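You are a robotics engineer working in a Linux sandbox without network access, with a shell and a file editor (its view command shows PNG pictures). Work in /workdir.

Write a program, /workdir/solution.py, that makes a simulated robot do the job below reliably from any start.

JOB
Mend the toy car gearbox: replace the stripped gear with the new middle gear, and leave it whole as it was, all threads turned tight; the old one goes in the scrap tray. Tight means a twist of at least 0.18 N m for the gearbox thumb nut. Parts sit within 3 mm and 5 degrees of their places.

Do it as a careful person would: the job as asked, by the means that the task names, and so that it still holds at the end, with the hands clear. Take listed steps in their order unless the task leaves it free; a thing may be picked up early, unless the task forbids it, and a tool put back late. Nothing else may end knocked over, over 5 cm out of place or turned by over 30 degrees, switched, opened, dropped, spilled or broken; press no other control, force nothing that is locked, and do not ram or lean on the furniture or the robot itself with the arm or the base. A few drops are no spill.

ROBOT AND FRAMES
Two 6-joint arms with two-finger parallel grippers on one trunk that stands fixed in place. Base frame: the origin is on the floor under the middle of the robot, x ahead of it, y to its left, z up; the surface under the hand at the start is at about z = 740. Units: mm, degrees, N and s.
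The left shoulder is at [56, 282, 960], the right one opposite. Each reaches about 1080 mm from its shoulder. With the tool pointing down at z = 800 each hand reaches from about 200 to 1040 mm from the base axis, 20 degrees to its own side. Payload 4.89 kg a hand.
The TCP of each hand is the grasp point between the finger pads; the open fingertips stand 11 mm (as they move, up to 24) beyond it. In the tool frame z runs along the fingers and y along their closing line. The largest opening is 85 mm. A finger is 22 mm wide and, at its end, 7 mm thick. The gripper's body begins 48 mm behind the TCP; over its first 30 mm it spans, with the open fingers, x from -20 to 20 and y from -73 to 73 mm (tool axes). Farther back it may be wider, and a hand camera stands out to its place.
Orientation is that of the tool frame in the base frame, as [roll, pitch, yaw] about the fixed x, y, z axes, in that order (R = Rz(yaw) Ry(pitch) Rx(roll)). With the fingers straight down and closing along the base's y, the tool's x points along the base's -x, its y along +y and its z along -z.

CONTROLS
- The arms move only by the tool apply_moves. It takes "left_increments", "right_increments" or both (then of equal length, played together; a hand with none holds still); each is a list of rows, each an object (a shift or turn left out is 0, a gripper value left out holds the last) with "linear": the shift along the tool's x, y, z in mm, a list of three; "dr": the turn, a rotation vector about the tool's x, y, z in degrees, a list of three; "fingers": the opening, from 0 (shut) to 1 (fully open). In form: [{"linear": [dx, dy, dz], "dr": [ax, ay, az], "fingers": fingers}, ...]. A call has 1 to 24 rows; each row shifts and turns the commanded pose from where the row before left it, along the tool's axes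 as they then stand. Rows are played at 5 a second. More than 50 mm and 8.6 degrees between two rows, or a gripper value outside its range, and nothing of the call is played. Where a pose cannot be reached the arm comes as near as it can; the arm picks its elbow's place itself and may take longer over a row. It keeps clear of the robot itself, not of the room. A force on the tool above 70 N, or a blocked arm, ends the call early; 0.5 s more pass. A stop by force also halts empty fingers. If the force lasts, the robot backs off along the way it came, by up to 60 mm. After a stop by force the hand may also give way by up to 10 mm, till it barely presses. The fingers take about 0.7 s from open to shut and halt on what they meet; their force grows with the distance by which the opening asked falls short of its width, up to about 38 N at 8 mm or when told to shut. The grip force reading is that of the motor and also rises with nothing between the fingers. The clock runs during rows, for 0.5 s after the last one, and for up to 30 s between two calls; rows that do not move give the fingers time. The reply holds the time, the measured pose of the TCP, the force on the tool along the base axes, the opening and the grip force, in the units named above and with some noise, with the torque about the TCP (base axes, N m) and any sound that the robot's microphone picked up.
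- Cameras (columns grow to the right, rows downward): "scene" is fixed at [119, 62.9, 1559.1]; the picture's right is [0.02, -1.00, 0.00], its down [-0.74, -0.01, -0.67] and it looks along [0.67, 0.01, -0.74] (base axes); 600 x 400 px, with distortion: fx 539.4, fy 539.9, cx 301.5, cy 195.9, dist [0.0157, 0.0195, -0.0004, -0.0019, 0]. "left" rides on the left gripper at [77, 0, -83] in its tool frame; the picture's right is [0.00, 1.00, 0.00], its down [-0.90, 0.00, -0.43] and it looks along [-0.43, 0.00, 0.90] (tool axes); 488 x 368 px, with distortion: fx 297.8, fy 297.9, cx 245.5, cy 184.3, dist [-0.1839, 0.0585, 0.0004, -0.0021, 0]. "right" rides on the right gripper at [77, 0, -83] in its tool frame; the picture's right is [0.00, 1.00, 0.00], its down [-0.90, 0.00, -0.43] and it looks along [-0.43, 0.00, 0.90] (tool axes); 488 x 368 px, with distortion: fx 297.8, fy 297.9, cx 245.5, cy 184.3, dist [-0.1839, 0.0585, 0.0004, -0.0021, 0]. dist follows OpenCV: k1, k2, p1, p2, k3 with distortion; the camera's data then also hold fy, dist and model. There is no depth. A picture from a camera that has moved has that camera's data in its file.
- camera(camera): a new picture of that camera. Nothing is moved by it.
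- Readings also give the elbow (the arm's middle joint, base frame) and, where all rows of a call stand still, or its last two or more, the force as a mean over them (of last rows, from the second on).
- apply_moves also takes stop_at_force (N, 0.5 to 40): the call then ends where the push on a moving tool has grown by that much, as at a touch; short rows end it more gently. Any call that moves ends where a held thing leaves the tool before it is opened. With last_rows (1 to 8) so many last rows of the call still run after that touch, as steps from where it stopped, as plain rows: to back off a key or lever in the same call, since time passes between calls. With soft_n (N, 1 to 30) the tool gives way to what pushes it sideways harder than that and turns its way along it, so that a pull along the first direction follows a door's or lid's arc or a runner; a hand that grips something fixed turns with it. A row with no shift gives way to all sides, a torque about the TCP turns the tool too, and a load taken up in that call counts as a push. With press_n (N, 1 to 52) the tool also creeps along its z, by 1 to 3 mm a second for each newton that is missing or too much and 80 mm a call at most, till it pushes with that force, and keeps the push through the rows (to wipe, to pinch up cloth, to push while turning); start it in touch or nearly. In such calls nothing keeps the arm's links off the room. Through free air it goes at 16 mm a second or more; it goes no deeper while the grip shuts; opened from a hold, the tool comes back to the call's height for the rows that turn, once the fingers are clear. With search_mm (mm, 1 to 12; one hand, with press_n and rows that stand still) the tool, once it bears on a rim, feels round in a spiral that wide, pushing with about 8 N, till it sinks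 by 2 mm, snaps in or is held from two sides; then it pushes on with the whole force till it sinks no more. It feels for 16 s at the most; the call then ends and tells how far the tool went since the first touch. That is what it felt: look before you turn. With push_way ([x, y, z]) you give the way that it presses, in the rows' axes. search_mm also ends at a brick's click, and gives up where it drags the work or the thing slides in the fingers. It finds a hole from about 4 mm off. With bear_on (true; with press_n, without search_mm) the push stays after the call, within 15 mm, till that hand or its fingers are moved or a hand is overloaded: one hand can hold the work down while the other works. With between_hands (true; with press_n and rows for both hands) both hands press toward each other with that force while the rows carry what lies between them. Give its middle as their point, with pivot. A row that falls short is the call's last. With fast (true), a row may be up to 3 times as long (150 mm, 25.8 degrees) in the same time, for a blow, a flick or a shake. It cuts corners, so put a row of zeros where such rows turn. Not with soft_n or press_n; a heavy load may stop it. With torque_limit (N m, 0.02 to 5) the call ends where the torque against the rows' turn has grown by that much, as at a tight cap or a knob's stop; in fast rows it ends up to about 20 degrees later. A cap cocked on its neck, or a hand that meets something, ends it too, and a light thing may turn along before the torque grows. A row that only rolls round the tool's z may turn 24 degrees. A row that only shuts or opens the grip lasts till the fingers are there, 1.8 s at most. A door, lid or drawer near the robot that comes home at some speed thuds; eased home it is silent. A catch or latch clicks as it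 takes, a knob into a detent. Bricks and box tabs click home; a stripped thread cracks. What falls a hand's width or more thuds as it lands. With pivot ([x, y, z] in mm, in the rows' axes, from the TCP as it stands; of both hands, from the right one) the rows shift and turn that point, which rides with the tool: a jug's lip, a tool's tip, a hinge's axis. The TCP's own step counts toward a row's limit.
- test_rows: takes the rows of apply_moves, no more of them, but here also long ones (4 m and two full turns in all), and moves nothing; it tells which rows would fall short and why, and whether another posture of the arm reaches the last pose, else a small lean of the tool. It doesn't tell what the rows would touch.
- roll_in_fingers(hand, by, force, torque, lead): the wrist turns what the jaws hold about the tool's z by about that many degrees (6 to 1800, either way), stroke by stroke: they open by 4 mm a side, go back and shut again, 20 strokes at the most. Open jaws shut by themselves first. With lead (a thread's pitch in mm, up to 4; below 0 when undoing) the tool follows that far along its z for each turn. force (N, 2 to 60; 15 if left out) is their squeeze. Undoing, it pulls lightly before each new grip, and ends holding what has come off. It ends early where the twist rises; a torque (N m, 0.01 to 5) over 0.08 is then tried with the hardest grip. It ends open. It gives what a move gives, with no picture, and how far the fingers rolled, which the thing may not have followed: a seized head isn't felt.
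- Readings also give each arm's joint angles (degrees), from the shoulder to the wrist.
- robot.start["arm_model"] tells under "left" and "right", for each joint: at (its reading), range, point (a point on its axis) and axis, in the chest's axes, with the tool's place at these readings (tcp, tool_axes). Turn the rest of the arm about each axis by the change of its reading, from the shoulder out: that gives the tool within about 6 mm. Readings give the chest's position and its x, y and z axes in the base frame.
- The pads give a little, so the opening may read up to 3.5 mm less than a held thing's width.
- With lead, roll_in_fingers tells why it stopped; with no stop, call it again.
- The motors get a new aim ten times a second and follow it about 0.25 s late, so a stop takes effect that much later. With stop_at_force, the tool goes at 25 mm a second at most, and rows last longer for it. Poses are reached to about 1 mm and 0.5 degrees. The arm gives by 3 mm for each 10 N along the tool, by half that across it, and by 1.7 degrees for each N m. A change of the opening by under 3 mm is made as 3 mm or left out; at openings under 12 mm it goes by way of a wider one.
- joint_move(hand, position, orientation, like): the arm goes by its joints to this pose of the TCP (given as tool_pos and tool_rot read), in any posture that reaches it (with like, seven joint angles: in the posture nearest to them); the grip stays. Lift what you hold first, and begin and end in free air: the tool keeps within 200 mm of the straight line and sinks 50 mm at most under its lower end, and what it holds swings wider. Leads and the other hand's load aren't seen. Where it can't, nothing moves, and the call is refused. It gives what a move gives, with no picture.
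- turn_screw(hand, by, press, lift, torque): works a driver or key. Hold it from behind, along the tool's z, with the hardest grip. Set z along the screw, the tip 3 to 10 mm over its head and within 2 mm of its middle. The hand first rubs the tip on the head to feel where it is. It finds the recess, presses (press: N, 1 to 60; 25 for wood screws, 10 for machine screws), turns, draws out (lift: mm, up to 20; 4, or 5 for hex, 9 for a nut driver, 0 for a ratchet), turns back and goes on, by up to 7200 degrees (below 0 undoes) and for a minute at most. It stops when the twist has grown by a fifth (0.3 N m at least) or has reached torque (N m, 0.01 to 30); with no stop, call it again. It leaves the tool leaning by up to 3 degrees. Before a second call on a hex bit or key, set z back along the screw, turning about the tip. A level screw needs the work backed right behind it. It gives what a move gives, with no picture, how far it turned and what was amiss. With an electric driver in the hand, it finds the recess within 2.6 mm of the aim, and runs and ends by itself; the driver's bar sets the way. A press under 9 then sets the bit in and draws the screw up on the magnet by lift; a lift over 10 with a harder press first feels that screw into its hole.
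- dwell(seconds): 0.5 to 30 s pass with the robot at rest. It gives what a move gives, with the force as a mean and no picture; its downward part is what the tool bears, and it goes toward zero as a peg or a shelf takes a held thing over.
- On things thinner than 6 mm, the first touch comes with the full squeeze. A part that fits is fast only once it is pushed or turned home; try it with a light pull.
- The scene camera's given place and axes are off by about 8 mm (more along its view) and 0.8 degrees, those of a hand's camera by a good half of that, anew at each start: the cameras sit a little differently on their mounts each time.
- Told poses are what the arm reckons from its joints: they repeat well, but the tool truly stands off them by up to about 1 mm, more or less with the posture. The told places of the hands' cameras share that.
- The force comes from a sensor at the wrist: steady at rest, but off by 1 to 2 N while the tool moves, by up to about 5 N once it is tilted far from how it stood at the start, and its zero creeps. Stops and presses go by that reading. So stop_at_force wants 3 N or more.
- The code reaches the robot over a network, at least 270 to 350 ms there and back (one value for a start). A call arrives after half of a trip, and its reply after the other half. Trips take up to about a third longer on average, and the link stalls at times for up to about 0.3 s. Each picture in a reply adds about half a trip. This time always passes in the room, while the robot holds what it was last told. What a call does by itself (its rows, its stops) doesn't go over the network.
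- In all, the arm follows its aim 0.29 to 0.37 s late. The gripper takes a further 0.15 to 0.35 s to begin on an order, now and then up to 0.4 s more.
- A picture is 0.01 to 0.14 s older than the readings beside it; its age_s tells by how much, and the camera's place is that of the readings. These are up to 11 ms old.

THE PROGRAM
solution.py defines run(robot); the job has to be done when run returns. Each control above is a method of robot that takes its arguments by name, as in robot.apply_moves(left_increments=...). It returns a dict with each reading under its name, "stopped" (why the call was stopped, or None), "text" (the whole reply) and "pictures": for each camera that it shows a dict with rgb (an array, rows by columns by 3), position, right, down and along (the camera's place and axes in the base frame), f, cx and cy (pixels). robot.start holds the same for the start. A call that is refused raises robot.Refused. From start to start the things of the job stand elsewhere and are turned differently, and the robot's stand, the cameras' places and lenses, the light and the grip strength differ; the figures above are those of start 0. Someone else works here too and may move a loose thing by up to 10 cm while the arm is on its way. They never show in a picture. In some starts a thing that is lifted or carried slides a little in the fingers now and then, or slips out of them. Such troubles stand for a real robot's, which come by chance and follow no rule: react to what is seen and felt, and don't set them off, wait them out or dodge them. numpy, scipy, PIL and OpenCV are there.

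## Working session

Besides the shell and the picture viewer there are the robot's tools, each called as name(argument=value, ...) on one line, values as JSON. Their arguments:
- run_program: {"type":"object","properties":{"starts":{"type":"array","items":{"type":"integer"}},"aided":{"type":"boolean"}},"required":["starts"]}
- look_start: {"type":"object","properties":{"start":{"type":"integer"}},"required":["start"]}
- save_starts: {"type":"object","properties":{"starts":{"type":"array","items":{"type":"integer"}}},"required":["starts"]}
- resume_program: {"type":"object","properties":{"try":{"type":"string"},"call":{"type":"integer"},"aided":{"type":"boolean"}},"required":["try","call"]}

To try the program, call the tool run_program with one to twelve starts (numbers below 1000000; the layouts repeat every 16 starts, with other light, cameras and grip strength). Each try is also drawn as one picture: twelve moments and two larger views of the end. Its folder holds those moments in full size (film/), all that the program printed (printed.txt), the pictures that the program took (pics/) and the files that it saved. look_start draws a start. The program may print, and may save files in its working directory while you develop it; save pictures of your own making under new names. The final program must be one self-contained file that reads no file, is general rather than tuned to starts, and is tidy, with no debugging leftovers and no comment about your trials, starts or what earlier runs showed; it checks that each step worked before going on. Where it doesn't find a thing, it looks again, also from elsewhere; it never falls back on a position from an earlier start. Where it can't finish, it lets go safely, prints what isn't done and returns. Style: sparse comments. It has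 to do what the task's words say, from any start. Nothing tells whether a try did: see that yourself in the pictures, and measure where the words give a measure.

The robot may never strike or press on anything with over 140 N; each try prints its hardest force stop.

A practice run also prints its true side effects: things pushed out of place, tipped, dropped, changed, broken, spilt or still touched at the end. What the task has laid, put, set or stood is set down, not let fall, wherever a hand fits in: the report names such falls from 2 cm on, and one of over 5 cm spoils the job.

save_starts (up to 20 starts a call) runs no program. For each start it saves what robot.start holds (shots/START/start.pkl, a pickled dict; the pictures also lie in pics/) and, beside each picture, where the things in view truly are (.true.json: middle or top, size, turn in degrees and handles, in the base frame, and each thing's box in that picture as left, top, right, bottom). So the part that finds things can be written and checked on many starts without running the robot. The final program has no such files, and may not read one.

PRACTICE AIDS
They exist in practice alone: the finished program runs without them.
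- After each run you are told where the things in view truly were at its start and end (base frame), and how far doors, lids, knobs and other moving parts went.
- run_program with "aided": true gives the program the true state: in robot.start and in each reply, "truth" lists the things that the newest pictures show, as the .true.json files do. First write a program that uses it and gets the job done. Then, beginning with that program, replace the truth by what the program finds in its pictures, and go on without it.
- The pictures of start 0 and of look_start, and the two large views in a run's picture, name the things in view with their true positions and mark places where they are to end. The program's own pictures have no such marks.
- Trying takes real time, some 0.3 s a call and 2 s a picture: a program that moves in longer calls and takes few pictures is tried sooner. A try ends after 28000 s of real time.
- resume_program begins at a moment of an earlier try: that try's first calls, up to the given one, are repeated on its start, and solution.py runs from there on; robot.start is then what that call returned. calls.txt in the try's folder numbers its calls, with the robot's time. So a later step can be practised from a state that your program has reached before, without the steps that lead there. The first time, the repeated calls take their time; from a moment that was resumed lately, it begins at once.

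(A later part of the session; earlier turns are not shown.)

```bash
cd /workdir && cat src/c_view.py src/d_models.py src/e_fit.py src/f_bench.py
```

```text
# ---------------------------------------------------------------- pictures

WOOD = np.array([195.0, 160.0, 117.0])
SHADES = dict(dark=(-1.5, 0, 1.3), white=(0, 0.3, 0.7), yellow=(0, 1, -1), red=(1, -1, 0), blue=(-0.7, 0, 0.7),
              grey=(-1, 0, 1), khaki=(-2.5, 4, 0))


def finger_links(gap):
    """Corners of the fingers' links in the tool's frame."""
    tip, inner = 24.5 - 13.5 * (gap / FULL_GAP) ** 2.6, gap / 2
    links = [[(11, inner, tip), (11, inner + 8, tip), (11, inner, tip - 40), (11, inner + 11, tip - 40)],
             [(13, inner, tip - 38), (13, inner + 16, tip - 38), (14, inner, tip - 60), (14, inner + 28, tip - 52)],
             [(15, inner + 10, tip - 48), (15, inner + 26, tip - 48), (15, 70, -58), (15, 10, -60)]]
    return [np.array([(sx * x, side * y, z) for x, y, z in link for sx in (-1, 1)]) for link in links for side in (-1, 1)]


def ramp(value, low, high):
    return np.clip((value - low) / (high - low), 0, 1)


class View:
    """A hand camera's picture, with its colours balanced on the table's wood and the fingers masked out."""

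    def __init__(self, hand, picture):
        self.hand = hand
        u, _, v = np.linalg.svd(np.array([picture['right'], picture['down'], picture['along']], float).T)
        self.told = np.array(picture['position'], float), u @ v
        self.focal = np.array([picture['f'], picture.get('fy', picture['f'])], float)
        self.middle = np.array([picture['cx'], picture['cy']], float)
        self.dist = np.array(picture.get('dist', np.zeros(5)), float)
        self.tool = hand.pose
        rgb = cv2.GaussianBlur(np.asarray(picture['rgb'], np.float32), (0, 0), 0.6) + 4
        self.clear = np.ones(rgb.shape[:2], np.uint8)
        for link in finger_links(hand.gap):
            self.hide(self.tool.place(link), 3 if hand.calibrated else 16)
        r, g, b = np.log(rgb).transpose(2, 0, 1)
        wood = (self.clear > 0) & (abs(r - g - 0.2) < 0.13) & (abs(g - b - 0.32) < 0.13) & (g > 4.3)
        self.rgb = rgb * (WOOD / np.median(rgb[wood], 0)).astype(np.float32) if wood.mean() > 0.03 else rgb
        self.colours = self.classify(self.rgb)
        self.shades = {name: self.rgb @ np.float32(mix) for name, mix in SHADES.items()}

    def hide(self, corners, margin):
        hull = cv2.convexHull(np.clip(self.project(corners, widest=np.inf), -2000, 2000).round().astype(np.int32))
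        cv2.fillConvexPoly(self.clear, hull, 0)
        cv2.polylines(self.clear, [hull], True, 0, 2 * margin)

    @staticmethod
    def classify(rgb):
        r, g, b = np.log(rgb).transpose(2, 0, 1)
        warm, light = r - b, rgb.sum(2) / WOOD.sum()
        plain = ramp(abs(warm), 0.34, 0.2)
        red, yellow = ramp(r - g, 0.4, 0.6), ramp(g - b, 0.5, 0.66) * ramp(r - g, 0.42, 0.3)
        wood = ramp(warm, 0.2, 0.32) * ramp(r - g, 0.02, 0.1) * ramp(light, 0.35, 0.5) * (1 - red) * (1 - yellow)
        colours = dict(red=red, yellow=yellow, wood=wood, plain=plain, blue=ramp(warm, -0.3, -0.5),
                       khaki=ramp(0.47 * (g - b) - (r - g), -0.02, 0.02) * ramp(warm, 0.2, 0.35) * (1 - yellow),
                       white=plain * ramp(light, 0.8, 1.1), paper=plain * ramp(light, 0.6, 0.9),
                       dark=ramp(light, 0.75, 0.55) * ramp(abs(warm), 0.6, 0.4))
        return {name: image.astype(np.float32) for name, image in colours.items()}

    def camera(self, nudge=0.0):
        centre, axes = self.told
        mount = self.hand.mount + nudge
        return centre + axes @ mount[:3], axes @ turned(mount[3:])

    def project(self, points, nudge=0.0, widest=2.5):
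        centre, axes = self.camera(nudge)
        local = (points - centre) @ axes
        x, y = np.moveaxis(local[..., :2] / np.maximum(local[..., 2:], 1.0), -1, 0)
        outside = x * x + y * y > widest
        k1, k2, p1, p2, k3 = self.dist
        r2 = np.minimum(x * x + y * y, 2.5)
        k = 1 + r2 * (k1 + r2 * (k2 + r2 * k3))
        bent = np.stack([x * k + 2 * p1 * x * y + p2 * (r2 + 2 * x * x),
                         y * k + p1 * (r2 + 2 * y * y) + 2 * p2 * x * y], -1)
        return np.where(outside[..., None], -1e4, bent * self.focal + self.middle)

    def sample(self, image, pixels):
        """The image's values at the pixels, and which of them show the scene."""
        where = np.moveaxis(pixels[..., ::-1], -1, 0)
        return ndimage.map_coordinates(image, where, order=1), ndimage.map_coordinates(self.clear, where, order=0) > 0


# ---------------------------------------------------------------- what the things look like

@dataclass
class Edge:
    """An outline that runs anticlockwise round something that is strong in one shade."""
    points: np.ndarray
    tangents: np.ndarray
    shade: str
    top: float
    bottom: float

    @staticmethod
    def along(corners, shade, top, bottom=None, spacing=1.5):
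        ring = np.vstack([corners, corners[:1]])
        run = np.r_[0, np.cumsum(apart(ring[1:], ring[:-1]))]
        marks = np.linspace(0, run[-1], int(round(run[-1] / spacing)), endpoint=False)
        before, points, after = (np.stack([np.interp(marks + d, run, c, period=run[-1]) for c in ring.T], -1)
                                 for d in (-0.3, 0, 0.3))
        return Edge(points, (after - before) / apart(after, before)[:, None], shade, top, top if bottom is None else bottom)

    def seen_from(self, eye):
        """Points and tangents of the silhouette: a wall that faces the eye ends at its bottom."""
        d = eye[:2] - self.points
        facing = d[:, 0] * self.tangents[:, 1] > d[:, 1] * self.tangents[:, 0]
        return at(self.points, np.where(facing, self.bottom, self.top)), at(self.tangents, 0)


@dataclass
class Model:
    edges: list
    patches: list  # (colour, weight, height, points): where a colour is expected; weight < 0 where it is not
    period: float = 360.0  # the turn after which it looks the same; 0 if it is round
    motor: tuple = ()  # heights at which the motor hides what is behind it


def circle(radius, centre=(0, 0), n=24):
    return np.array(centre) + radius * way(np.arange(n) * 360 / n)


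def oblong(length, width, corner=0.1):
    return np.vstack([np.array([sx * (length / 2 - corner), sy * (width / 2 - corner)]) + corner * way(np.arange(0, 91, 15) + 90 * k)
                      for k, (sx, sy) in enumerate([(1, 1), (-1, 1), (-1, -1), (1, -1)])])


def border(length, width, spacing):
    return Edge.along(oblong(length, width), '', 0, spacing=spacing).points


def grid(xs, ys):
    return np.stack(np.meshgrid(xs, ys, indexing='ij'), -1).reshape(-1, 2)


def toothed(count, flank, phase=0.0):
    """A gear's outline; flank holds (radius, half width) from root to tip."""
    side = [(r, np.degrees(half / r)) for r, half in flank]
    tooth = [(r, -a) for r, a in side] + side[::-1]
    return np.array([r * way(a + phase + 360 * k / count) for k in range(count) for r, a in tooth])


STUDS = np.array([[0, 40.0], [0, -40.0]])
FIRST_PIN, MIDDLE_PIN, DRIVE_PIN, MOTOR = (np.array([x, 0.0]) for x in (-25, 13, 51, -63))
WHEEL_FLANK = [(25.5, 1.9), (28, 1.3), (30, 0.5)]
PINION_FLANK = [(7.5, 1.3), (10, 1.3), (12, 0.4)]
TOOTH = 360 / 28


def wheel(shade):
    return Edge.along(toothed(28, WHEEL_FLANK), shade, 8)


def pinion(shade):
    return Edge.along(toothed(10, PINION_FLANK, phase=18), shade, 20)


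def bore(shade, top, centre=(0, 0), radius=3.0):
    return Edge.along(circle(radius, centre)[::-1], shade, top, spacing=0.8)


def nut_edges(top, centre=(0, 0)):
    return [Edge.along(circle(12.3, centre), 'yellow', top), bore('yellow', top, centre)]


def case(top):
    return Edge.along(oblong(178, 104, 4), 'dark', top, 0, spacing=2.5)


def rings(*radii):
    return np.vstack([circle(radius, n=16) for radius in radii])


def gear_patches(colour):
    return [(colour, 1, 4, rings(16, 23, 27)), (colour, -1, 4, rings(32, 36))]


def case_patches(top):
    return [('dark', 1, top, grid([-82, -35, 25, 82], [-45, -30, 30, 45])), ('dark', -1, top, border(192, 118, 25))]


HUB = ('red', 1, 55, circle(7, DRIVE_PIN, 6))
CLOSED_BOX = Model([case(45), *nut_edges(62, STUDS[0]), *nut_edges(62, STUDS[1])],
                   [('yellow', 1.5, 58, np.vstack([circle(7, stud, 5) for stud in STUDS])), HUB, *case_patches(45)],
                   motor=(55, 70, 85, 99))
COVERED_BOX = Model([case(45), bore('red', 56, DRIVE_PIN)], [HUB, *case_patches(45)], motor=CLOSED_BOX.motor)
OPEN_BOX = Model([case(6)], [('blue', 1, 16, FIRST_PIN + 20 * way(np.arange(90, 271, 20))), *case_patches(6)])
COVER = Model([case(39), *(bore('white', 39, stud, 3.5) for stud in STUDS)],
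              [('dark', 1, 39, grid([-20, 20, 70], [-15, 15])), *case_patches(39)], motor=(49, 64, 79, 93))
NUT = Model(nut_edges(17), [('yellow', 1, 10, rings(7, 11)), ('yellow', -1, 10, rings(16, 20))], 0)
NEW_GEAR, OLD_GEAR = (Model([wheel(c), pinion(c), bore(c, 20)], gear_patches(c), 180) for c in ('white', 'khaki'))
DRIVE_GEAR = Model([wheel('red'), bore('red', 28)], gear_patches('red'), TOOTH)
TRAY = Model([Edge.along(oblong(105, 130, 10), 'grey', 22, spacing=3)],
             [('plain', 1, 20, border(88, 113, 20)), ('white', -0.3, 4, border(60, 80, 40)),
              ('wood', 1.5, 14, border(126, 151, 18))], 180)
FAR_GEAR = Model([], [('white', 1, 8, rings(17, 23)), ('white', -1, 8, rings(37)), ('wood', 1, 4, rings(40))])
FAR_BOX = Model([], [('yellow', 1.5, 58, STUDS), ('red', 1, 53, DRIVE_PIN[None]), ('dark', 1, 45, grid([-28, 25, 75], [-25, 25])),
                     ('dark', -1, 22, border(215, 140, 25))])
LEAFLET_HEIGHT, LEAFLET_LEAN, LEAFLET_WIDTH = 265.0, 0.51, 420.0
LEAFLET = Model([], [(colour, weight, z, grid(xs, [(z or -24) * LEAFLET_LEAN])) for colour, weight, z, xs in (
    ('wood', 1, 0, np.linspace(-200, 200, 13)), ('paper', 1, 12, np.linspace(-200, 200, 14)), ('paper', -0.3, 12, [-224, 224]),
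    ('dark', 1, 60, [-175, -150, -125, 35, 55, 80, 125, 150, 180]), ('paper', 0.6, 104, np.linspace(-200, 200, 10)),
    ('blue', 0.3, 184, [-60, -35]), ('red', 0.3, 180, [140, 165]))])


# ---------------------------------------------------------------- finding things

def colour_map(views, colour, points):
    """From -1 (not this colour) to 1 at each point; near 0 where no view shows it."""
    total, count = 0.0, 0.2
    for view in views:
        value, seen = view.sample(view.colours[colour], view.project(points))
        total, count = total + (2 * value - 1) * seen, count + seen
    return total / count


def search(views, model, middle, span, cell, yaws, z=TABLE, allowed=None):
    """The flat pose within span of middle whose patches match best, and its score (1 at most)."""
    n = np.ceil(np.broadcast_to(span, 2) / cell).astype(int)
    pad = int(max(apart(points, (0, 0)).max() for *_, points in model.patches) / cell) + 2
    cells = np.stack(np.meshgrid(*(middle[k] + cell * np.arange(-n[k] - pad, n[k] + pad + 1) for k in (0, 1)), indexing='ij'), -1)
    maps = {key: colour_map(views, key[0], at(cells, z + key[1])).astype(np.float32)
            for key in {(colour, height) for colour, _, height, _ in model.patches}}
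    places = cells[pad:-pad, pad:-pad]
    barred = 0 if allowed is None else 9 * ~allowed[cells_of(places)]
    found = None, -np.inf
    for yaw in yaws:
        score = np.zeros(places.shape[:2], np.float32)
        for colour, weight, height, points in model.patches:
            for i, j in np.round(points @ turned(UP * yaw)[:2, :2].T / cell).astype(int) + pad:
                score += maps[colour, height][i:i + score.shape[0], j:j + score.shape[1]] * (weight / len(points))
        score = ndimage.uniform_filter(score, 3) / sum(abs(patch[1]) for patch in model.patches) - barred
        peak = np.unravel_index(score.argmax(), score.shape)
        if score[peak] > found[1]:
            found = Pose.flat(places[peak], yaw, z), float(score[peak])
    return found


def nudged(pose, change, frame=None):
    """The pose shifted along and turned about the axes of frame, which by default stands upright at its origin."""
    frame = frame or Pose(pose.origin, np.eye(3))
    local, turn = frame.inverse() @ pose, turned(change[..., 3:6])
    return Pose(frame.place(change[..., :3] + turn @ local.origin), frame.axes @ turn @ local.axes)


def spread(x=0, y=0, z=0, roll=0, pitch=0, yaw=0):
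    """All combinations of these changes."""
    return np.stack(np.meshgrid(x, y, z, roll, pitch, yaw), -1).reshape(-1, 6).astype(float)


def steps(half, step):
    return np.arange(-half, half + 1e-6, step)


def best(measure, views, model, pose, changes, frame=None):
    """Of the changed poses, the one that does best by the measure, and its score."""
    poses = nudged(pose, changes, frame)
    scores = measure(views, model, pose, poses)
    return Pose(poses.origin[scores.argmax()], poses.axes[scores.argmax()]), scores.max()


def likeness(views, model, _, poses):
    """How well the patches match."""
    return sum(weight * colour_map(views, colour, poses.place(at(points, height))).mean(1)
               for colour, weight, height, points in model.patches) / sum(abs(patch[1]) for patch in model.patches)


def contrast(views, model, middle, poses):
    """How strongly the outline stands out, for poses near the middle one."""
    scores = 0.0
    for view in views:
        for shade, points, tangents in outline(view, model, middle):
            outward = across(view, middle, points, tangents)[1] * 1.3
            pixels = view.project(poses.place(points))
            (inside, a), (outside, b) = (view.sample(view.shades[shade], pixels + k * outward) for k in (-1, 1))
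            scores = scores + (np.tanh((inside - outside) / 25) * a * b).sum(1)
    return scores


def outline(view, model, pose):
    eye = pose.inverse().place(view.camera()[0])
    found = []
    for edge in model.edges:
        points, tangents = edge.seen_from(eye)
        shown = np.ones(len(points), bool)
        for height in model.motor:
            sight = points + (eye - points) * ((height - points[:, 2:]) / (eye[2] - points[:, 2:]))
            shown &= apart(sight, MOTOR) > 21
        found.append((edge.shade, points[shown], tangents[shown]))
    return found


def across(view, pose, points, tangents):
    """Pixels of outline points and the outward directions there."""
    pixels = view.project(pose.place(points))
    dx, dy = (view.project(pose.place(points + 0.2 * tangents)) - pixels).T
    return pixels, np.stack([-dy, dx], -1) / np.maximum(np.hypot(dx, dy), 1e-9)[:, None]


def edges_near(view, model, pose, reach):
    """For each visible outline point: the point, its outward direction, the pixel of its edge and that edge's weight."""
    offsets = np.arange(-reach - 1.5, reach + 1.6, 0.5)
    found = []
    for shade, points, tangents in outline(view, model, pose):
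        pixels, outward = across(view, pose, points, tangents)
        values, seen = view.sample(view.shades[shade], pixels[:, None] + outward[:, None] * offsets[:, None])
        drop = values[:, :-4] - values[:, 4:]
        peak = (drop * np.exp(-0.5 * (offsets[2:-2] / reach) ** 2))[:, 1:-1].argmax(1) + 1
        a, b, c = (drop[np.arange(len(drop)), peak + k] for k in (-1, 0, 1))
        offset = offsets[peak + 2] + 0.5 * np.clip((a - c) / np.minimum(2 * (a - 2 * b + c), -1e-6), -1, 1)
        parts = points, outward, pixels + outward * offset[:, None], ramp(b, 4, 22)
        found.append([part[seen.all(1)] for part in parts])
    return [np.concatenate(parts) for parts in zip(*found)]


def fit(views, model, pose, freedom=(20, 20, 0, 0, 0, 20), frame=None, reaches=(2.5, 2), mount=(0,) * 6):
    """Pull the model's outline onto the pictures' edges. freedom and mount tell how far the pose and the camera's mount
    may be off. Returns the pose and the share of the visible outline that fits, in the direction where that is least."""
    sigma = np.array([*freedom, *mount], float)
    free, x = np.flatnonzero(sigma), np.zeros(12)
    hand, given, share = views[0].hand, views[0].hand.mount, 0.0
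    for reach in reaches:
        found = [edges_near(view, model, nudged(pose, x, frame), reach) for view in views]
        strength = np.concatenate([f[3] for f in found])
        if len(strength) < 20:
            return pose, 0.0

        def misses(x):
            moved, nudge = nudged(pose, x, frame), given + x[6:] - hand.mount
            return np.concatenate([((view.project(moved.place(points), nudge) - pixels) * outward).sum(1)
                                   for view, (points, outward, pixels, _) in zip(views, found)])

        slopes = np.stack([(misses(x + 0.01 * np.eye(12)[k]) - misses(x)) / 0.01 for k in free], 1)
        for scale in (reach, reach / 2, reach / 4):
            miss = misses(x)
            weighted = slopes.T * (0.3 * strength / (1 + (miss / scale) ** 2) ** 2)
            x[free] -= np.linalg.solve(weighted @ slopes + np.diag(sigma[free] ** -2), weighted @ miss + x[free] / sigma[free] ** 2)
        shifts, good = slopes[:, :2], strength * (abs(misses(x)) < 1.1)
        share = np.linalg.eigvals(np.linalg.solve(shifts.T @ shifts + np.eye(2), shifts.T * good @ shifts)).real.min()
        hand.mount = given + x[6:]
    return nudged(pose, x, frame), float(share)


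def refine(views, model, pose):
    """Fit a level pose that is known to a few mm."""
    if model.edges[0].shade in ('dark', 'grey'):
        return fit(views, model, pose, reaches=(8, 5, 3, 2))
    spins = steps(TOOTH / 2, TOOTH / 8) if model.period else 0
    pose = best(contrast, views, model, pose, spread(steps(3, 0.75), steps(3, 0.75), yaw=spins))[0]
    if model.period > TOOTH:
        pose = fit(views, model, pose, reaches=(2,))[0]
        pose = best(contrast, views, model, pose, spread(yaw=np.arange(-7, 7) * TOOTH))[0]
    return fit(views, model, pose, (20, 20, 0, 0, 0, 20 if model.period else 0))


def tumble(views, model, pose):
    """Let a level pose rise, sink and lean till the patches match best."""
    five = steps(2, 1)
    changes = spread(2 * five, 2 * five, 4 * five, 9 * five, 9 * five, steps(4, 4) if model.period == 360 else 0)
    for scale in (1, 1, 0.5, 0.25):
        pose, score = best(likeness, views, model, pose, changes * scale)
    return pose, score

# ---------------------------------------------------------------- the table and what stands on it

@dataclass(eq=False)
class Part:
    name: str
    model: Model
    blocks: list  # (outline, height) of its bulk; the first is its footprint
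    handle: tuple = (0, 0, 0)  # where the TCP goes, in its own frame
    width: float = 0.0  # between the pads
    opening: float = FULL_GAP
    turns: tuple = (0,)  # the tool's yaws, against its own, at which it is taken
    pose: Pose = None
    grip: Pose = None  # its pose in the tool's frame while it is held
    first_grip: Pose = None  # the same when it was lifted
    seat: np.ndarray = None  # its place in the gearbox
    seated: bool = False
    astray: bool = False  # not known to lie level where pose says
    undone: float = 0.0  # a nut's turn from its seat

    @property
    def footprint(self):
        outline = self.blocks[0][0]
        return np.vstack([Edge.along(outline * k, '', 0, spacing=8).points for k in (1, 0.75, 0.5, 0.25)])

    @property
    def corners(self):
        return np.vstack([at(outline, z) for outline, height in self.blocks[:1] for z in (0, height)])

    def grip_at(self, turn):
        return Pose(np.array(self.handle, float), down(turn)).inverse()

    def held_by(self, hand):
        """Its pose in the tool's frame, once the shutting fingers have centred it."""
        grip = hand.pose.inverse() @ self.pose
        grip.origin[1] -= grip.place(self.handle)[1]
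        return grip


CELL = 4.0
CELLS = np.stack(np.meshgrid(np.arange(100, 1200, CELL), np.arange(-700, 700, CELL), indexing='ij'), -1)
CLUTTER_HEIGHT = 80.0
CAMERA_AND_BODY = np.vstack([at(grid([55, 78, 100], [-22, 0, 22]), -58), at(grid([-20, 20], [-73, -45, 0, 45, 73]), -48),
                             at(grid([-65], [-25, 25]), -85), at(circle(48, n=12), -90)])


def cells_of(points):
    index = np.round((points[..., :2] - CELLS[0, 0]) / CELL).astype(int)
    return tuple(np.moveaxis(np.clip(index, 0, np.array(CELLS.shape[:2]) - 1), -1, 0))


def covered(pose, outline, margin=0.0):
    mask = np.zeros(CELLS.shape[:2], np.uint8)
    cv2.fillConvexPoly(mask, np.stack(cells_of(pose.place(at(outline, 0)))[::-1], -1).astype(np.int32), 1)
    return ndimage.distance_transform_edt(mask == 0) * CELL <= margin if margin else mask > 0


class Bench:
    """Where the table is bare and how high things stand on it."""

    def __init__(self, views, parts, leaflet):
        self.parts = parts
        wood, seen = np.zeros((2, *CELLS.shape[:2]))
        for view in views:
            value, shown = view.sample(view.colours['wood'], view.project(at(CELLS, TABLE)))
            wood, seen = wood + value * shown, seen + shown
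        movable = np.any([covered(part.pose, part.blocks[0][0], 18) for part in parts if part.pose], 0)
        self.bare = (wood > 0.45 * seen) | movable
        self.fixed = np.where((wood > 0.7) | movable, TABLE, TABLE + CLUTTER_HEIGHT)
        if leaflet:
            x, y, _ = np.moveaxis(leaflet.inverse().place(at(CELLS, TABLE)), -1, 0)
            under = (abs(x) < LEAFLET_WIDTH / 2 + 14) & (y > -10) & (y < 205)
            self.fixed[under] = TABLE + np.minimum((y[under] + 10) / LEAFLET_LEAN, LEAFLET_HEIGHT)
            self.bare &= ~under

    def standing(self, without=()):
        return [part for part in self.parts if part.pose and not part.grip and part not in without]

    def heights(self, without=()):
        heights = self.fixed.copy()
        for part in self.standing(without):
            for outline, height in part.blocks:
                mask = covered(part.pose, outline)
                heights[mask] = np.maximum(heights[mask], part.pose.origin[2] + height)
        return ndimage.maximum_filter(heights, 3)

    def lowest(self, hand, stops, gaps, without=()):
        """For each (point, yaw), the TCP height at which hand, arm or load would touch something."""
        heights = self.heights(without)
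        shape = [CAMERA_AND_BODY, *(link for gap in np.atleast_1d(gaps) for link in finger_links(gap))]
        if hand.load:
            shape.append(hand.load.grip.place(at(hand.load.footprint, 0)))
        shape, lows = np.vstack(shape), []
        for point, yaw in stops:
            tool = hand.pose_at(point, yaw)
            points = np.vstack([tool.place(shape), hand.underside(tool)[1]])
            lows.append(point[2] + (heights[cells_of(points)] - points[:, 2]).max())
        return np.array(lows)

    def reach_limits(self, hand):
        """How far out the hand can go in each direction before its elbow sinks onto something tall."""
        tops, limits = ndimage.maximum_filter(self.fixed, 5), []
        for direction in DIRECTIONS:
            for radius in range(924, 700, -6):
                upper = hand.underside(Pose(at(hand.base + radius * way(direction), TABLE + 30), down(0)))[0]
                if (upper[:, 2] - tops[cells_of(upper)]).min() > 12:
                    break
            limits.append(radius)
        return ndimage.minimum_filter1d(limits, 3)

    def room(self, without=()):
        """Distance from each cell to the nearest thing or edge."""
        free = self.bare.copy()
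        for part in self.standing(without):
            free &= ~covered(part.pose, part.blocks[0][0])
        return ndimage.distance_transform_edt(free) * CELL

    def places_for(self, part):
        """The cells where the part can be, leaving out where its twin is."""
        places = self.bare.copy()
        for other in self.standing([part]):
            if other.model is part.model:
                places &= apart(CELLS, other.pose.origin) > 16
        return places
```

```bash
cd /workdir && sed -n 1,310p src/g_job.py
```

```text
# ---------------------------------------------------------------- the job

HIGH = 1150.0
SURVEYS = [[(480, 330, 90), (430, 90, 180), (730, 110, 90)], [(620, 300, 180), (600, 0, 135), (760, 300, 45)]]
CLEARANCE = 13.0
PITCH = 1.0
THREAD = 2160.0  # a nut's turn between its seat and the end of its stud
TIGHT = 0.27  # N m: well over the twist asked for, as it eases off after each step


class Job:
    def __init__(self, robot):
        self.hands = [Hand(robot, name) for name in ('left', 'right')]
        self.views = [View(hand, robot.start['pictures'][hand.name]) for hand in self.hands]
        outline, disc = oblong(178, 104, 4), circle(30)
        pegs = [(circle(6, stud), 53) for stud in STUDS] + [(circle(5, DRIVE_PIN), 52), (circle(5, MIDDLE_PIN), 42)]
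        gear = dict(blocks=[(disc, 8), (circle(12), 20)], handle=(0, 0, 34), width=23, opening=36, turns=range(18, 360, 36))
        self.box = Part('gearbox', CLOSED_BOX, [(outline, 12), (disc + FIRST_PIN, 32), *pegs])
        self.tray = Part('scrap tray', TRAY, [(oblong(105, 130, 10), 22)])
        self.new = Part('new gear', NEW_GEAR, seat=at(MIDDLE_PIN, 18), **gear)
        self.old = Part('stripped gear', OLD_GEAR, seat=at(MIDDLE_PIN, 18), seated=True, **gear)
        self.drive = Part('drive gear', DRIVE_GEAR, [(disc, 8), (circle(11), 32)], (0, 0, 39), 21, 36, range(0, 360, 15),
                          seat=at(DRIVE_PIN, 28), seated=True)
        self.cover = Part('cover', COVER, [(outline, 39), (circle(19, MOTOR), 98)], (*MOTOR, 72), 36.5, 58, range(0, 360, 15),
                          seat=at((0, 0), 6), seated=True)
        self.nuts = [Part('thumb nut', NUT, [(circle(13), 17)], (0, 0, 30), 25.5, 40, range(0, 360, 15),
                          seat=at(stud, 45), seated=True) for stud in STUDS]
        self.loose = [self.cover, self.new, self.old, self.drive, *self.nuts]
        self.parts = [self.box, self.tray, *self.loose]
        self.bench = self.main = self.home = None
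        self.busy = list(self.hands)

    @property
    def assembly(self):
        return [self.box] + [part for part in self.loose if part.seated]

    # ---- moving

    def withdraw(self, hand):
        hand.lean = np.zeros(3)
        clear = hand.within_reach(at(hand.aim, max(hand.aim[2], 900)), STRETCH)
        hand.go((clear, hand.yaw), (hand.within_reach(at(hand.aim, HIGH)), hand.yaw), (at((400, 520 * hand.side), HIGH), 180))
        self.busy = [other for other in self.busy if other is not hand]

    def use(self, hand):
        for other in self.busy:
            if other is not hand:
                self.withdraw(other)
        self.busy = [hand]
        return hand

    def hand_for(self, *points):
        """The main hand if it reaches all the points, else the other if that does, else the one nearer to the first."""
        for hand in sorted(self.hands, key=lambda hand: hand is not self.main):
            if min(map(hand.spare, points)) > 0:
                return hand
        return max(self.hands, key=lambda hand: hand.spare(points[0]))

    def travel(self, hand, goal, yaw, gap=None, leg=None):
        """Go to goal over everything in the way, a load low; with leg, only so many steps. Tells whether it got there."""
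        start = self.use(hand).aim
        first, last = (hand.wrist_yaw(p, hand.wrist(p, a)) for p, a in ((start, hand.yaw), (goal, yaw)))
        n = int(max(apart(start, goal) / 12, abs(last - first) / 7.5)) + 2
        points, yaws = np.linspace(start, goal, n), np.linspace(first, last, n)
        stride = 1 if hand.load or abs(last - first) / n > 2.5 else 3
        gaps = hand.gap if hand.load else np.linspace(0, max(gap or 0, hand.gap), 4)
        need = ndimage.maximum_filter1d(self.bench.lowest(hand, zip(points, yaws), gaps) + CLEARANCE, 2 * stride + 1)
        if hand.load:
            run = apart(points, start)
            points[:, 2] = np.maximum(start[2] - run, goal[2] - run[::-1])
        z = np.maximum(points[:, 2], np.minimum(np.maximum.accumulate(need), np.maximum.accumulate(need[::-1])[::-1]))
        stops = [(hand.within_reach(at(point, height), STRETCH), a) for point, height, a in zip(points, z, yaws)]
        stops = stops[:-1:stride] + stops[-1:]
        if hand.go(*stops[:leg], step=15 if hand.load else 40, gap=gap):
            raise Setback(f'the {hand.name} arm was stopped on its way')
        return leg is None or len(stops) <= leg

    def best_yaw(self, hand, point, yaws, gap, without=(), liked=None):
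        """Of the yaws, one that the wrist allows and that leaves room at point, near the liked (yaw, period)."""
        yaws = np.array([yaw for yaw in yaws if abs(hand.wrist(point, yaw)) < WRIST_RANGE - 10])
        room = point[2] - self.bench.lowest(hand, [(point, yaw) for yaw in yaws], gap, without)
        effort = abs(hand.wrist(point, yaws) - hand.wrist(hand.aim, hand.yaw)) / 400
        if liked:
            effort = effort + abs(wrap(yaws - liked[0], liked[1])) / 15
        return yaws[np.argmax(np.minimum(room, 4) * 3 - effort)]

    # ---- seeing

    def seat_of(self, part):
        return self.box.pose @ Pose(part.seat, np.eye(3))

    def found(self, part, pose):
        part.pose, part.astray = pose, False
        if part is self.box:
            for seated in self.assembly[1:]:
                seated.pose = self.seat_of(seated)

    def survey(self):
        wanted = [(self.box, FAR_BOX, np.arange(0, 360, 5)), (self.new, FAR_GEAR, [0]), (self.tray, TRAY, np.arange(0, 180, 5))]
        middle, span = np.array([650.0, 0]), (420, 480)
        for stands, enough in zip(SURVEYS, (0.55, 0.42)):
            for hand in self.hands:
                self.use(hand).go((hand.within_reach(at(hand.aim, HIGH)), hand.yaw))
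                for x, y, yaw in stands:
                    hand.go((hand.within_reach(at((x, y * hand.side), HIGH)), yaw * hand.side))
                    self.views.append(hand.look())
            seen = {part: search(self.views, model, middle, span, 4, yaws) for part, model, yaws in wanted}
            missing = [part.name for part, (_, score) in seen.items() if score < enough]
            if not missing:
                break
        else:
            raise Trouble(f'found no {" and no ".join(missing)}')
        for part, (pose, _) in seen.items():
            self.found(part, pose)
        leaflet, score = search(self.views, LEAFLET, middle, span, 6, np.arange(0, 360, 2))
        leaflet = leaflet if score > 0.28 else None
        self.bench = Bench(self.views, self.parts, leaflet)
        for hand in self.hands:
            hand.limits = self.bench.reach_limits(hand)
        self.main = max(self.hands, key=lambda hand: min(hand.spare(part.pose.place(part.handle)) for part in self.assembly[1:]))
        self.bench = Bench(self.views + self.calibrate(self.main), self.parts, leaflet)
        self.box.model, self.home = COVERED_BOX, self.box.pose

    def views_round(self, hand, middle, yaws, heights):
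        """Pictures of a place from several sides."""
        views = []
        wrists = sorted(np.clip(hand.wrist(middle, yaws), -WRIST_RANGE, WRIST_RANGE))
        for wrist, z in zip(wrists[::-1] if hand.wrist(hand.aim, hand.yaw) > 0 else wrists, heights):
            self.travel(hand, hand.within_reach(at(middle, z)), hand.wrist_yaw(middle, wrist), FULL_GAP)
            views.append(hand.look())
        return views

    def calibrate(self, hand):
        """Learn how the hand's camera sits, from four sides of the gearbox."""
        for rise in (0, 0, 60):
            was, model = self.box.pose, self.box.model
            views = self.views_round(hand, was.origin, was.yaw + np.arange(0, 360, 90), rise + np.array([870, 930] * 2))
            pose, score = search(views, model, was.origin, 130, 2, np.arange(0, 360, 3))
            if score > 0.3 and apart(pose.origin, was.origin) < 40:
                fitted, share = fit(views, model, pose, reaches=(16, 10, 6, 3, 2), mount=(5, 5, 5, 0.6, 0.6, 0.6))
                if share > 0.45:
                    self.found(self.box, fitted)
                    hand.calibrated = True
                    return views
                hand.mount = np.zeros(6)
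            if score > 0.3:
                self.found(self.box, pose)
        raise Trouble(f'could not calibrate the {hand.name} camera')

    def guesses(self, views, part, span, heights=(TABLE,)):
        """The best match of the part's patches near where it was."""
        turn = min(span, 90) if part.model.edges[0].shade in ('dark', 'grey') else 0
        yaws, places = part.pose.yaw + steps(turn, 3), self.bench.places_for(part)
        return max((search(views, part.model, part.pose.origin, span, 2, yaws, z, places) for z in heights), key=lambda hit: hit[1])

    def spot(self, views, part, span=12, enough=0.36):
        """Tells whether the part lies level on the table near where it was, and notes exactly where."""
        starts = self.guesses(views, part, span)[0], Pose.flat(part.pose.origin, part.pose.yaw)
        pose, share = max((refine(views, part.model, start) for start in starts), key=lambda hit: hit[1])
        if share > enough:
            self.found(part, pose)
        return share > enough

    def look_about(self, hand, part):
        """Find a part that is not where it was. If it does not lie level on the table, it stays astray."""
        hand.lean, part.astray = np.zeros(3), True
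        if not hand.calibrated:
            self.calibrate(hand)
        for z, span in ((900, 130), (900, 130), (1020, 300), (900, 130), (1120, 450), (900, 130)):
            was = part.pose.origin
            views = self.views_round(hand, was, hand.wrist_yaw(was, np.array([-120, 0, 120]) + z % 100), [z] * 3)
            if self.spot(views, part, span, 0.55 if part.width else 0.36):
                return
            pose, score = self.guesses(views, part, span, TABLE + np.arange(0, 55, 9) if part.width else (TABLE,))
            if score > 0.3:
                part.pose = pose
                if part.width and z < 1000 and apart(pose.origin, was) < 35:
                    part.pose = tumble(views, part.model, pose)[0]
                    return
        raise Trouble(f'lost sight of the {part.name}')

    def look_down(self, hand, part):
        point, yaw = hand.within_reach(at(part.pose.origin, TABLE + 135)), part.pose.yaw
        self.travel(hand, point, self.best_yaw(hand, point, yaw + np.arange(0, 360, 45), FULL_GAP, liked=(yaw, part.model.period)), FULL_GAP)
        return hand.look()

    def inspect(self, hand, part):
        """Find the gearbox or the tray again."""
        for _ in range(3):
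            view = self.look_down(hand, part)
            if self.spot([view], part):
                break
            self.look_about(hand, part)
        return view

    def look_past_load(self, hand):
        """A picture with the load masked out. Measures how far the load has slid down, and the cover also tipped."""
        view, part = hand.look(), hand.load
        tips = part is self.cover
        pads = view.tool @ Pose(UP * (3 if tips else 18), np.eye(3))
        slides = spread(z=np.arange(-2, 46), pitch=steps(12, 1.5), yaw=steps(3, 1.5)) if tips else spread(z=np.arange(-2, 8))
        pose = best(contrast, [view], part.model, view.tool @ part.first_grip, slides, pads)[0]
        freedom = 0.5, 0.5, 1, 0.2, 1 if tips else 0.2, 2 if part.model.period else 0
        pose = fit([view], part.model, pose, freedom, pads, (3, 2, 2))[0]
        part.grip = view.tool.inverse() @ pose
        view.hide(pose.place(part.corners), 4)
        return view

    # ---- taking and putting

    def hover(self, hand, part):
        """Bring the open fingers over the part's handle, along its axis. Returns their turn against the part."""
        if not hand.calibrated:
            self.calibrate(hand)
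        handle, lean = part.pose.place(part.handle), lean_of(part.pose.axes)
        if hand.spare(handle) < -STRETCH:
            raise Setback(f'the {part.name} is out of reach')
        hand.lean = lean * min(1, 30 / max(part.pose.tilt, 1))
        liked = (part.pose.yaw, 360) if part is self.cover else (part.pose.yaw, 180) if part.seated else None
        gap = part.opening + 12 * part.astray
        yaw = self.best_yaw(hand, handle, part.pose.yaw + np.array(part.turns), gap, self.assembly if part.seated else [part], liked)
        self.travel(hand, handle + part.pose.axes[:, 2] * HOVER, yaw, gap)
        return yaw

    def take_hold(self, hand, part):
        """Find the part, come down round it and shut the fingers."""
        target = self.box if part.seated else part
        for _ in range(4):
            yaw = self.hover(hand, part)
            if part.astray or self.spot([hand.look()], target):
                break
            self.look_about(hand, target)
            if part.astray:
                raise Setback(f'the {part.name} does not lie level')
        turn = min(part.turns, key=lambda turn: abs(wrap(part.pose.yaw + turn - yaw)))
        handle, axis = part.pose.place(part.handle), part.pose.axes[:, 2]
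        hand.go((handle + axis * min((hand.aim - handle) @ axis, HOVER), part.pose.yaw + turn), step=15, still=2)
        hand.idle_force = hand.force
        if not hand.feel(handle + 14 * axis - hand.aim, step=5):
            hand.steer(part.grip_at(turn), Pose(part.pose.origin + 14 * axis, part.pose.axes))
            hand.feel(-(18 if part.astray else 14) * axis, step=3)
        if (hand.pose.origin - handle) @ axis < (9 if part.astray else 3.5):
            hand.fingers(0)
            if abs(hand.gap - part.width) < 2.8:
                return
        self.lose_hold(hand, part)

    def lose_hold(self, hand, part):
        hand.release(part.opening + 8)
        screwed = [nut for nut in self.nuts if nut.seated and nut.undone < THREAD - 360]
        if not (part in screwed or part is self.cover and screwed):
            part.seated, part.astray = False, True
        raise Setback(f'the fingers did not get hold of the {part.name}')

    def lift(self, hand, part):
        part.grip = part.first_grip = part.held_by(hand)
        part.seated, hand.load = False, part
        if part is self.cover:
            self.box.model = OPEN_BOX
        clear = self.bench.lowest(hand, [(hand.aim, hand.yaw)], hand.gap)[0] + CLEARANCE
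        if hand.go((at(hand.aim, max(clear, hand.aim[2] + 8)), hand.yaw), step=6):
            raise Trouble(f'the {part.name} does not come up')
        hand.lean = np.zeros(3)

    def let_go(self, hand):
        part = hand.unload()
        part.astray = False
        hand.release(part.opening)

    def bring(self, hand, target, above):
        """Carry the load till it hangs that far above the target pose, or higher if things are in the way."""
        part = hand.load
        for _ in range(60):
            # The cover can slide far down and stay in the fingers, so it goes in short legs with a look before each.
            if part is self.cover:
                self.look_past_load(hand)
            yaw = target.yaw + hand.yaw - (Pose(hand.aim, hand.aim_axes) @ part.grip).yaw
            offset = hand.pose_at(target.place(part.handle), yaw).axes @ part.grip.origin
            if self.travel(hand, target.origin - offset + UP * above, yaw, leg=3 if part is self.cover else None):
                return
        raise Setback(f'the {part.name} cannot be brought there')

    def touch_down(self, hand, target):
        """Lower the load onto the target pose. Returns how far above it the load came to rest."""
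        def above():
            return (hand.pose @ hand.load.grip).origin[2] - target.origin[2]
        hand.feel(-UP * (above() + 5))
        return above()

    def free_spot(self, hands, part, near, yaws):
        """A pose on the bare table, near that point, where the hands can put the part and take it again."""
        room = self.bench.room([part])
        if part.model is NUT and self.cover.seated:
            kept = self.free_spot(hands, self.cover, self.box.pose.origin, self.box.pose.yaw + steps(90, 15))
            room = np.minimum(room, ndimage.distance_transform_edt(~covered(kept, self.cover.blocks[0][0])) * CELL)
        places = CELLS[::2, ::2][room[::2, ::2] > 20]
        lanes = np.vstack([np.linspace(self.box.pose.origin, other.pose.origin, 12) for other in (self.new, self.tray)])
        off_lane = ndimage.distance_transform_edt(~np.any([apart(CELLS, point) < 10 for point in lanes], 0)) * CELL
        options = []
        for yaw in yaws:
            axes = turned(UP * yaw)[:2, :2]
            under = cells_of(places[:, None] + part.footprint @ axes.T)
            margin, lane = room[under].min(1), off_lane[under].min(1)
            spare = np.min([hand.spare(places + axes @ part.handle[:2], 850) for hand in hands], 0)
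            cost = (apart(places, near) + abs(yaw - np.median(yaws)) + 5 * np.maximum(38 - margin, 0)
                    + 1.5 * np.maximum(35 - lane, 0) + 2 * np.maximum(40 - spare, 0) + 1e6 * ((margin < 15) | (spare < 0)))
            options += [(cost[k], Pose.flat(places[k], yaw)) for k in np.argsort(cost)[:60:4] if cost[k] < 1e6]
        for _, pose in sorted(options, key=lambda option: option[0]):
```

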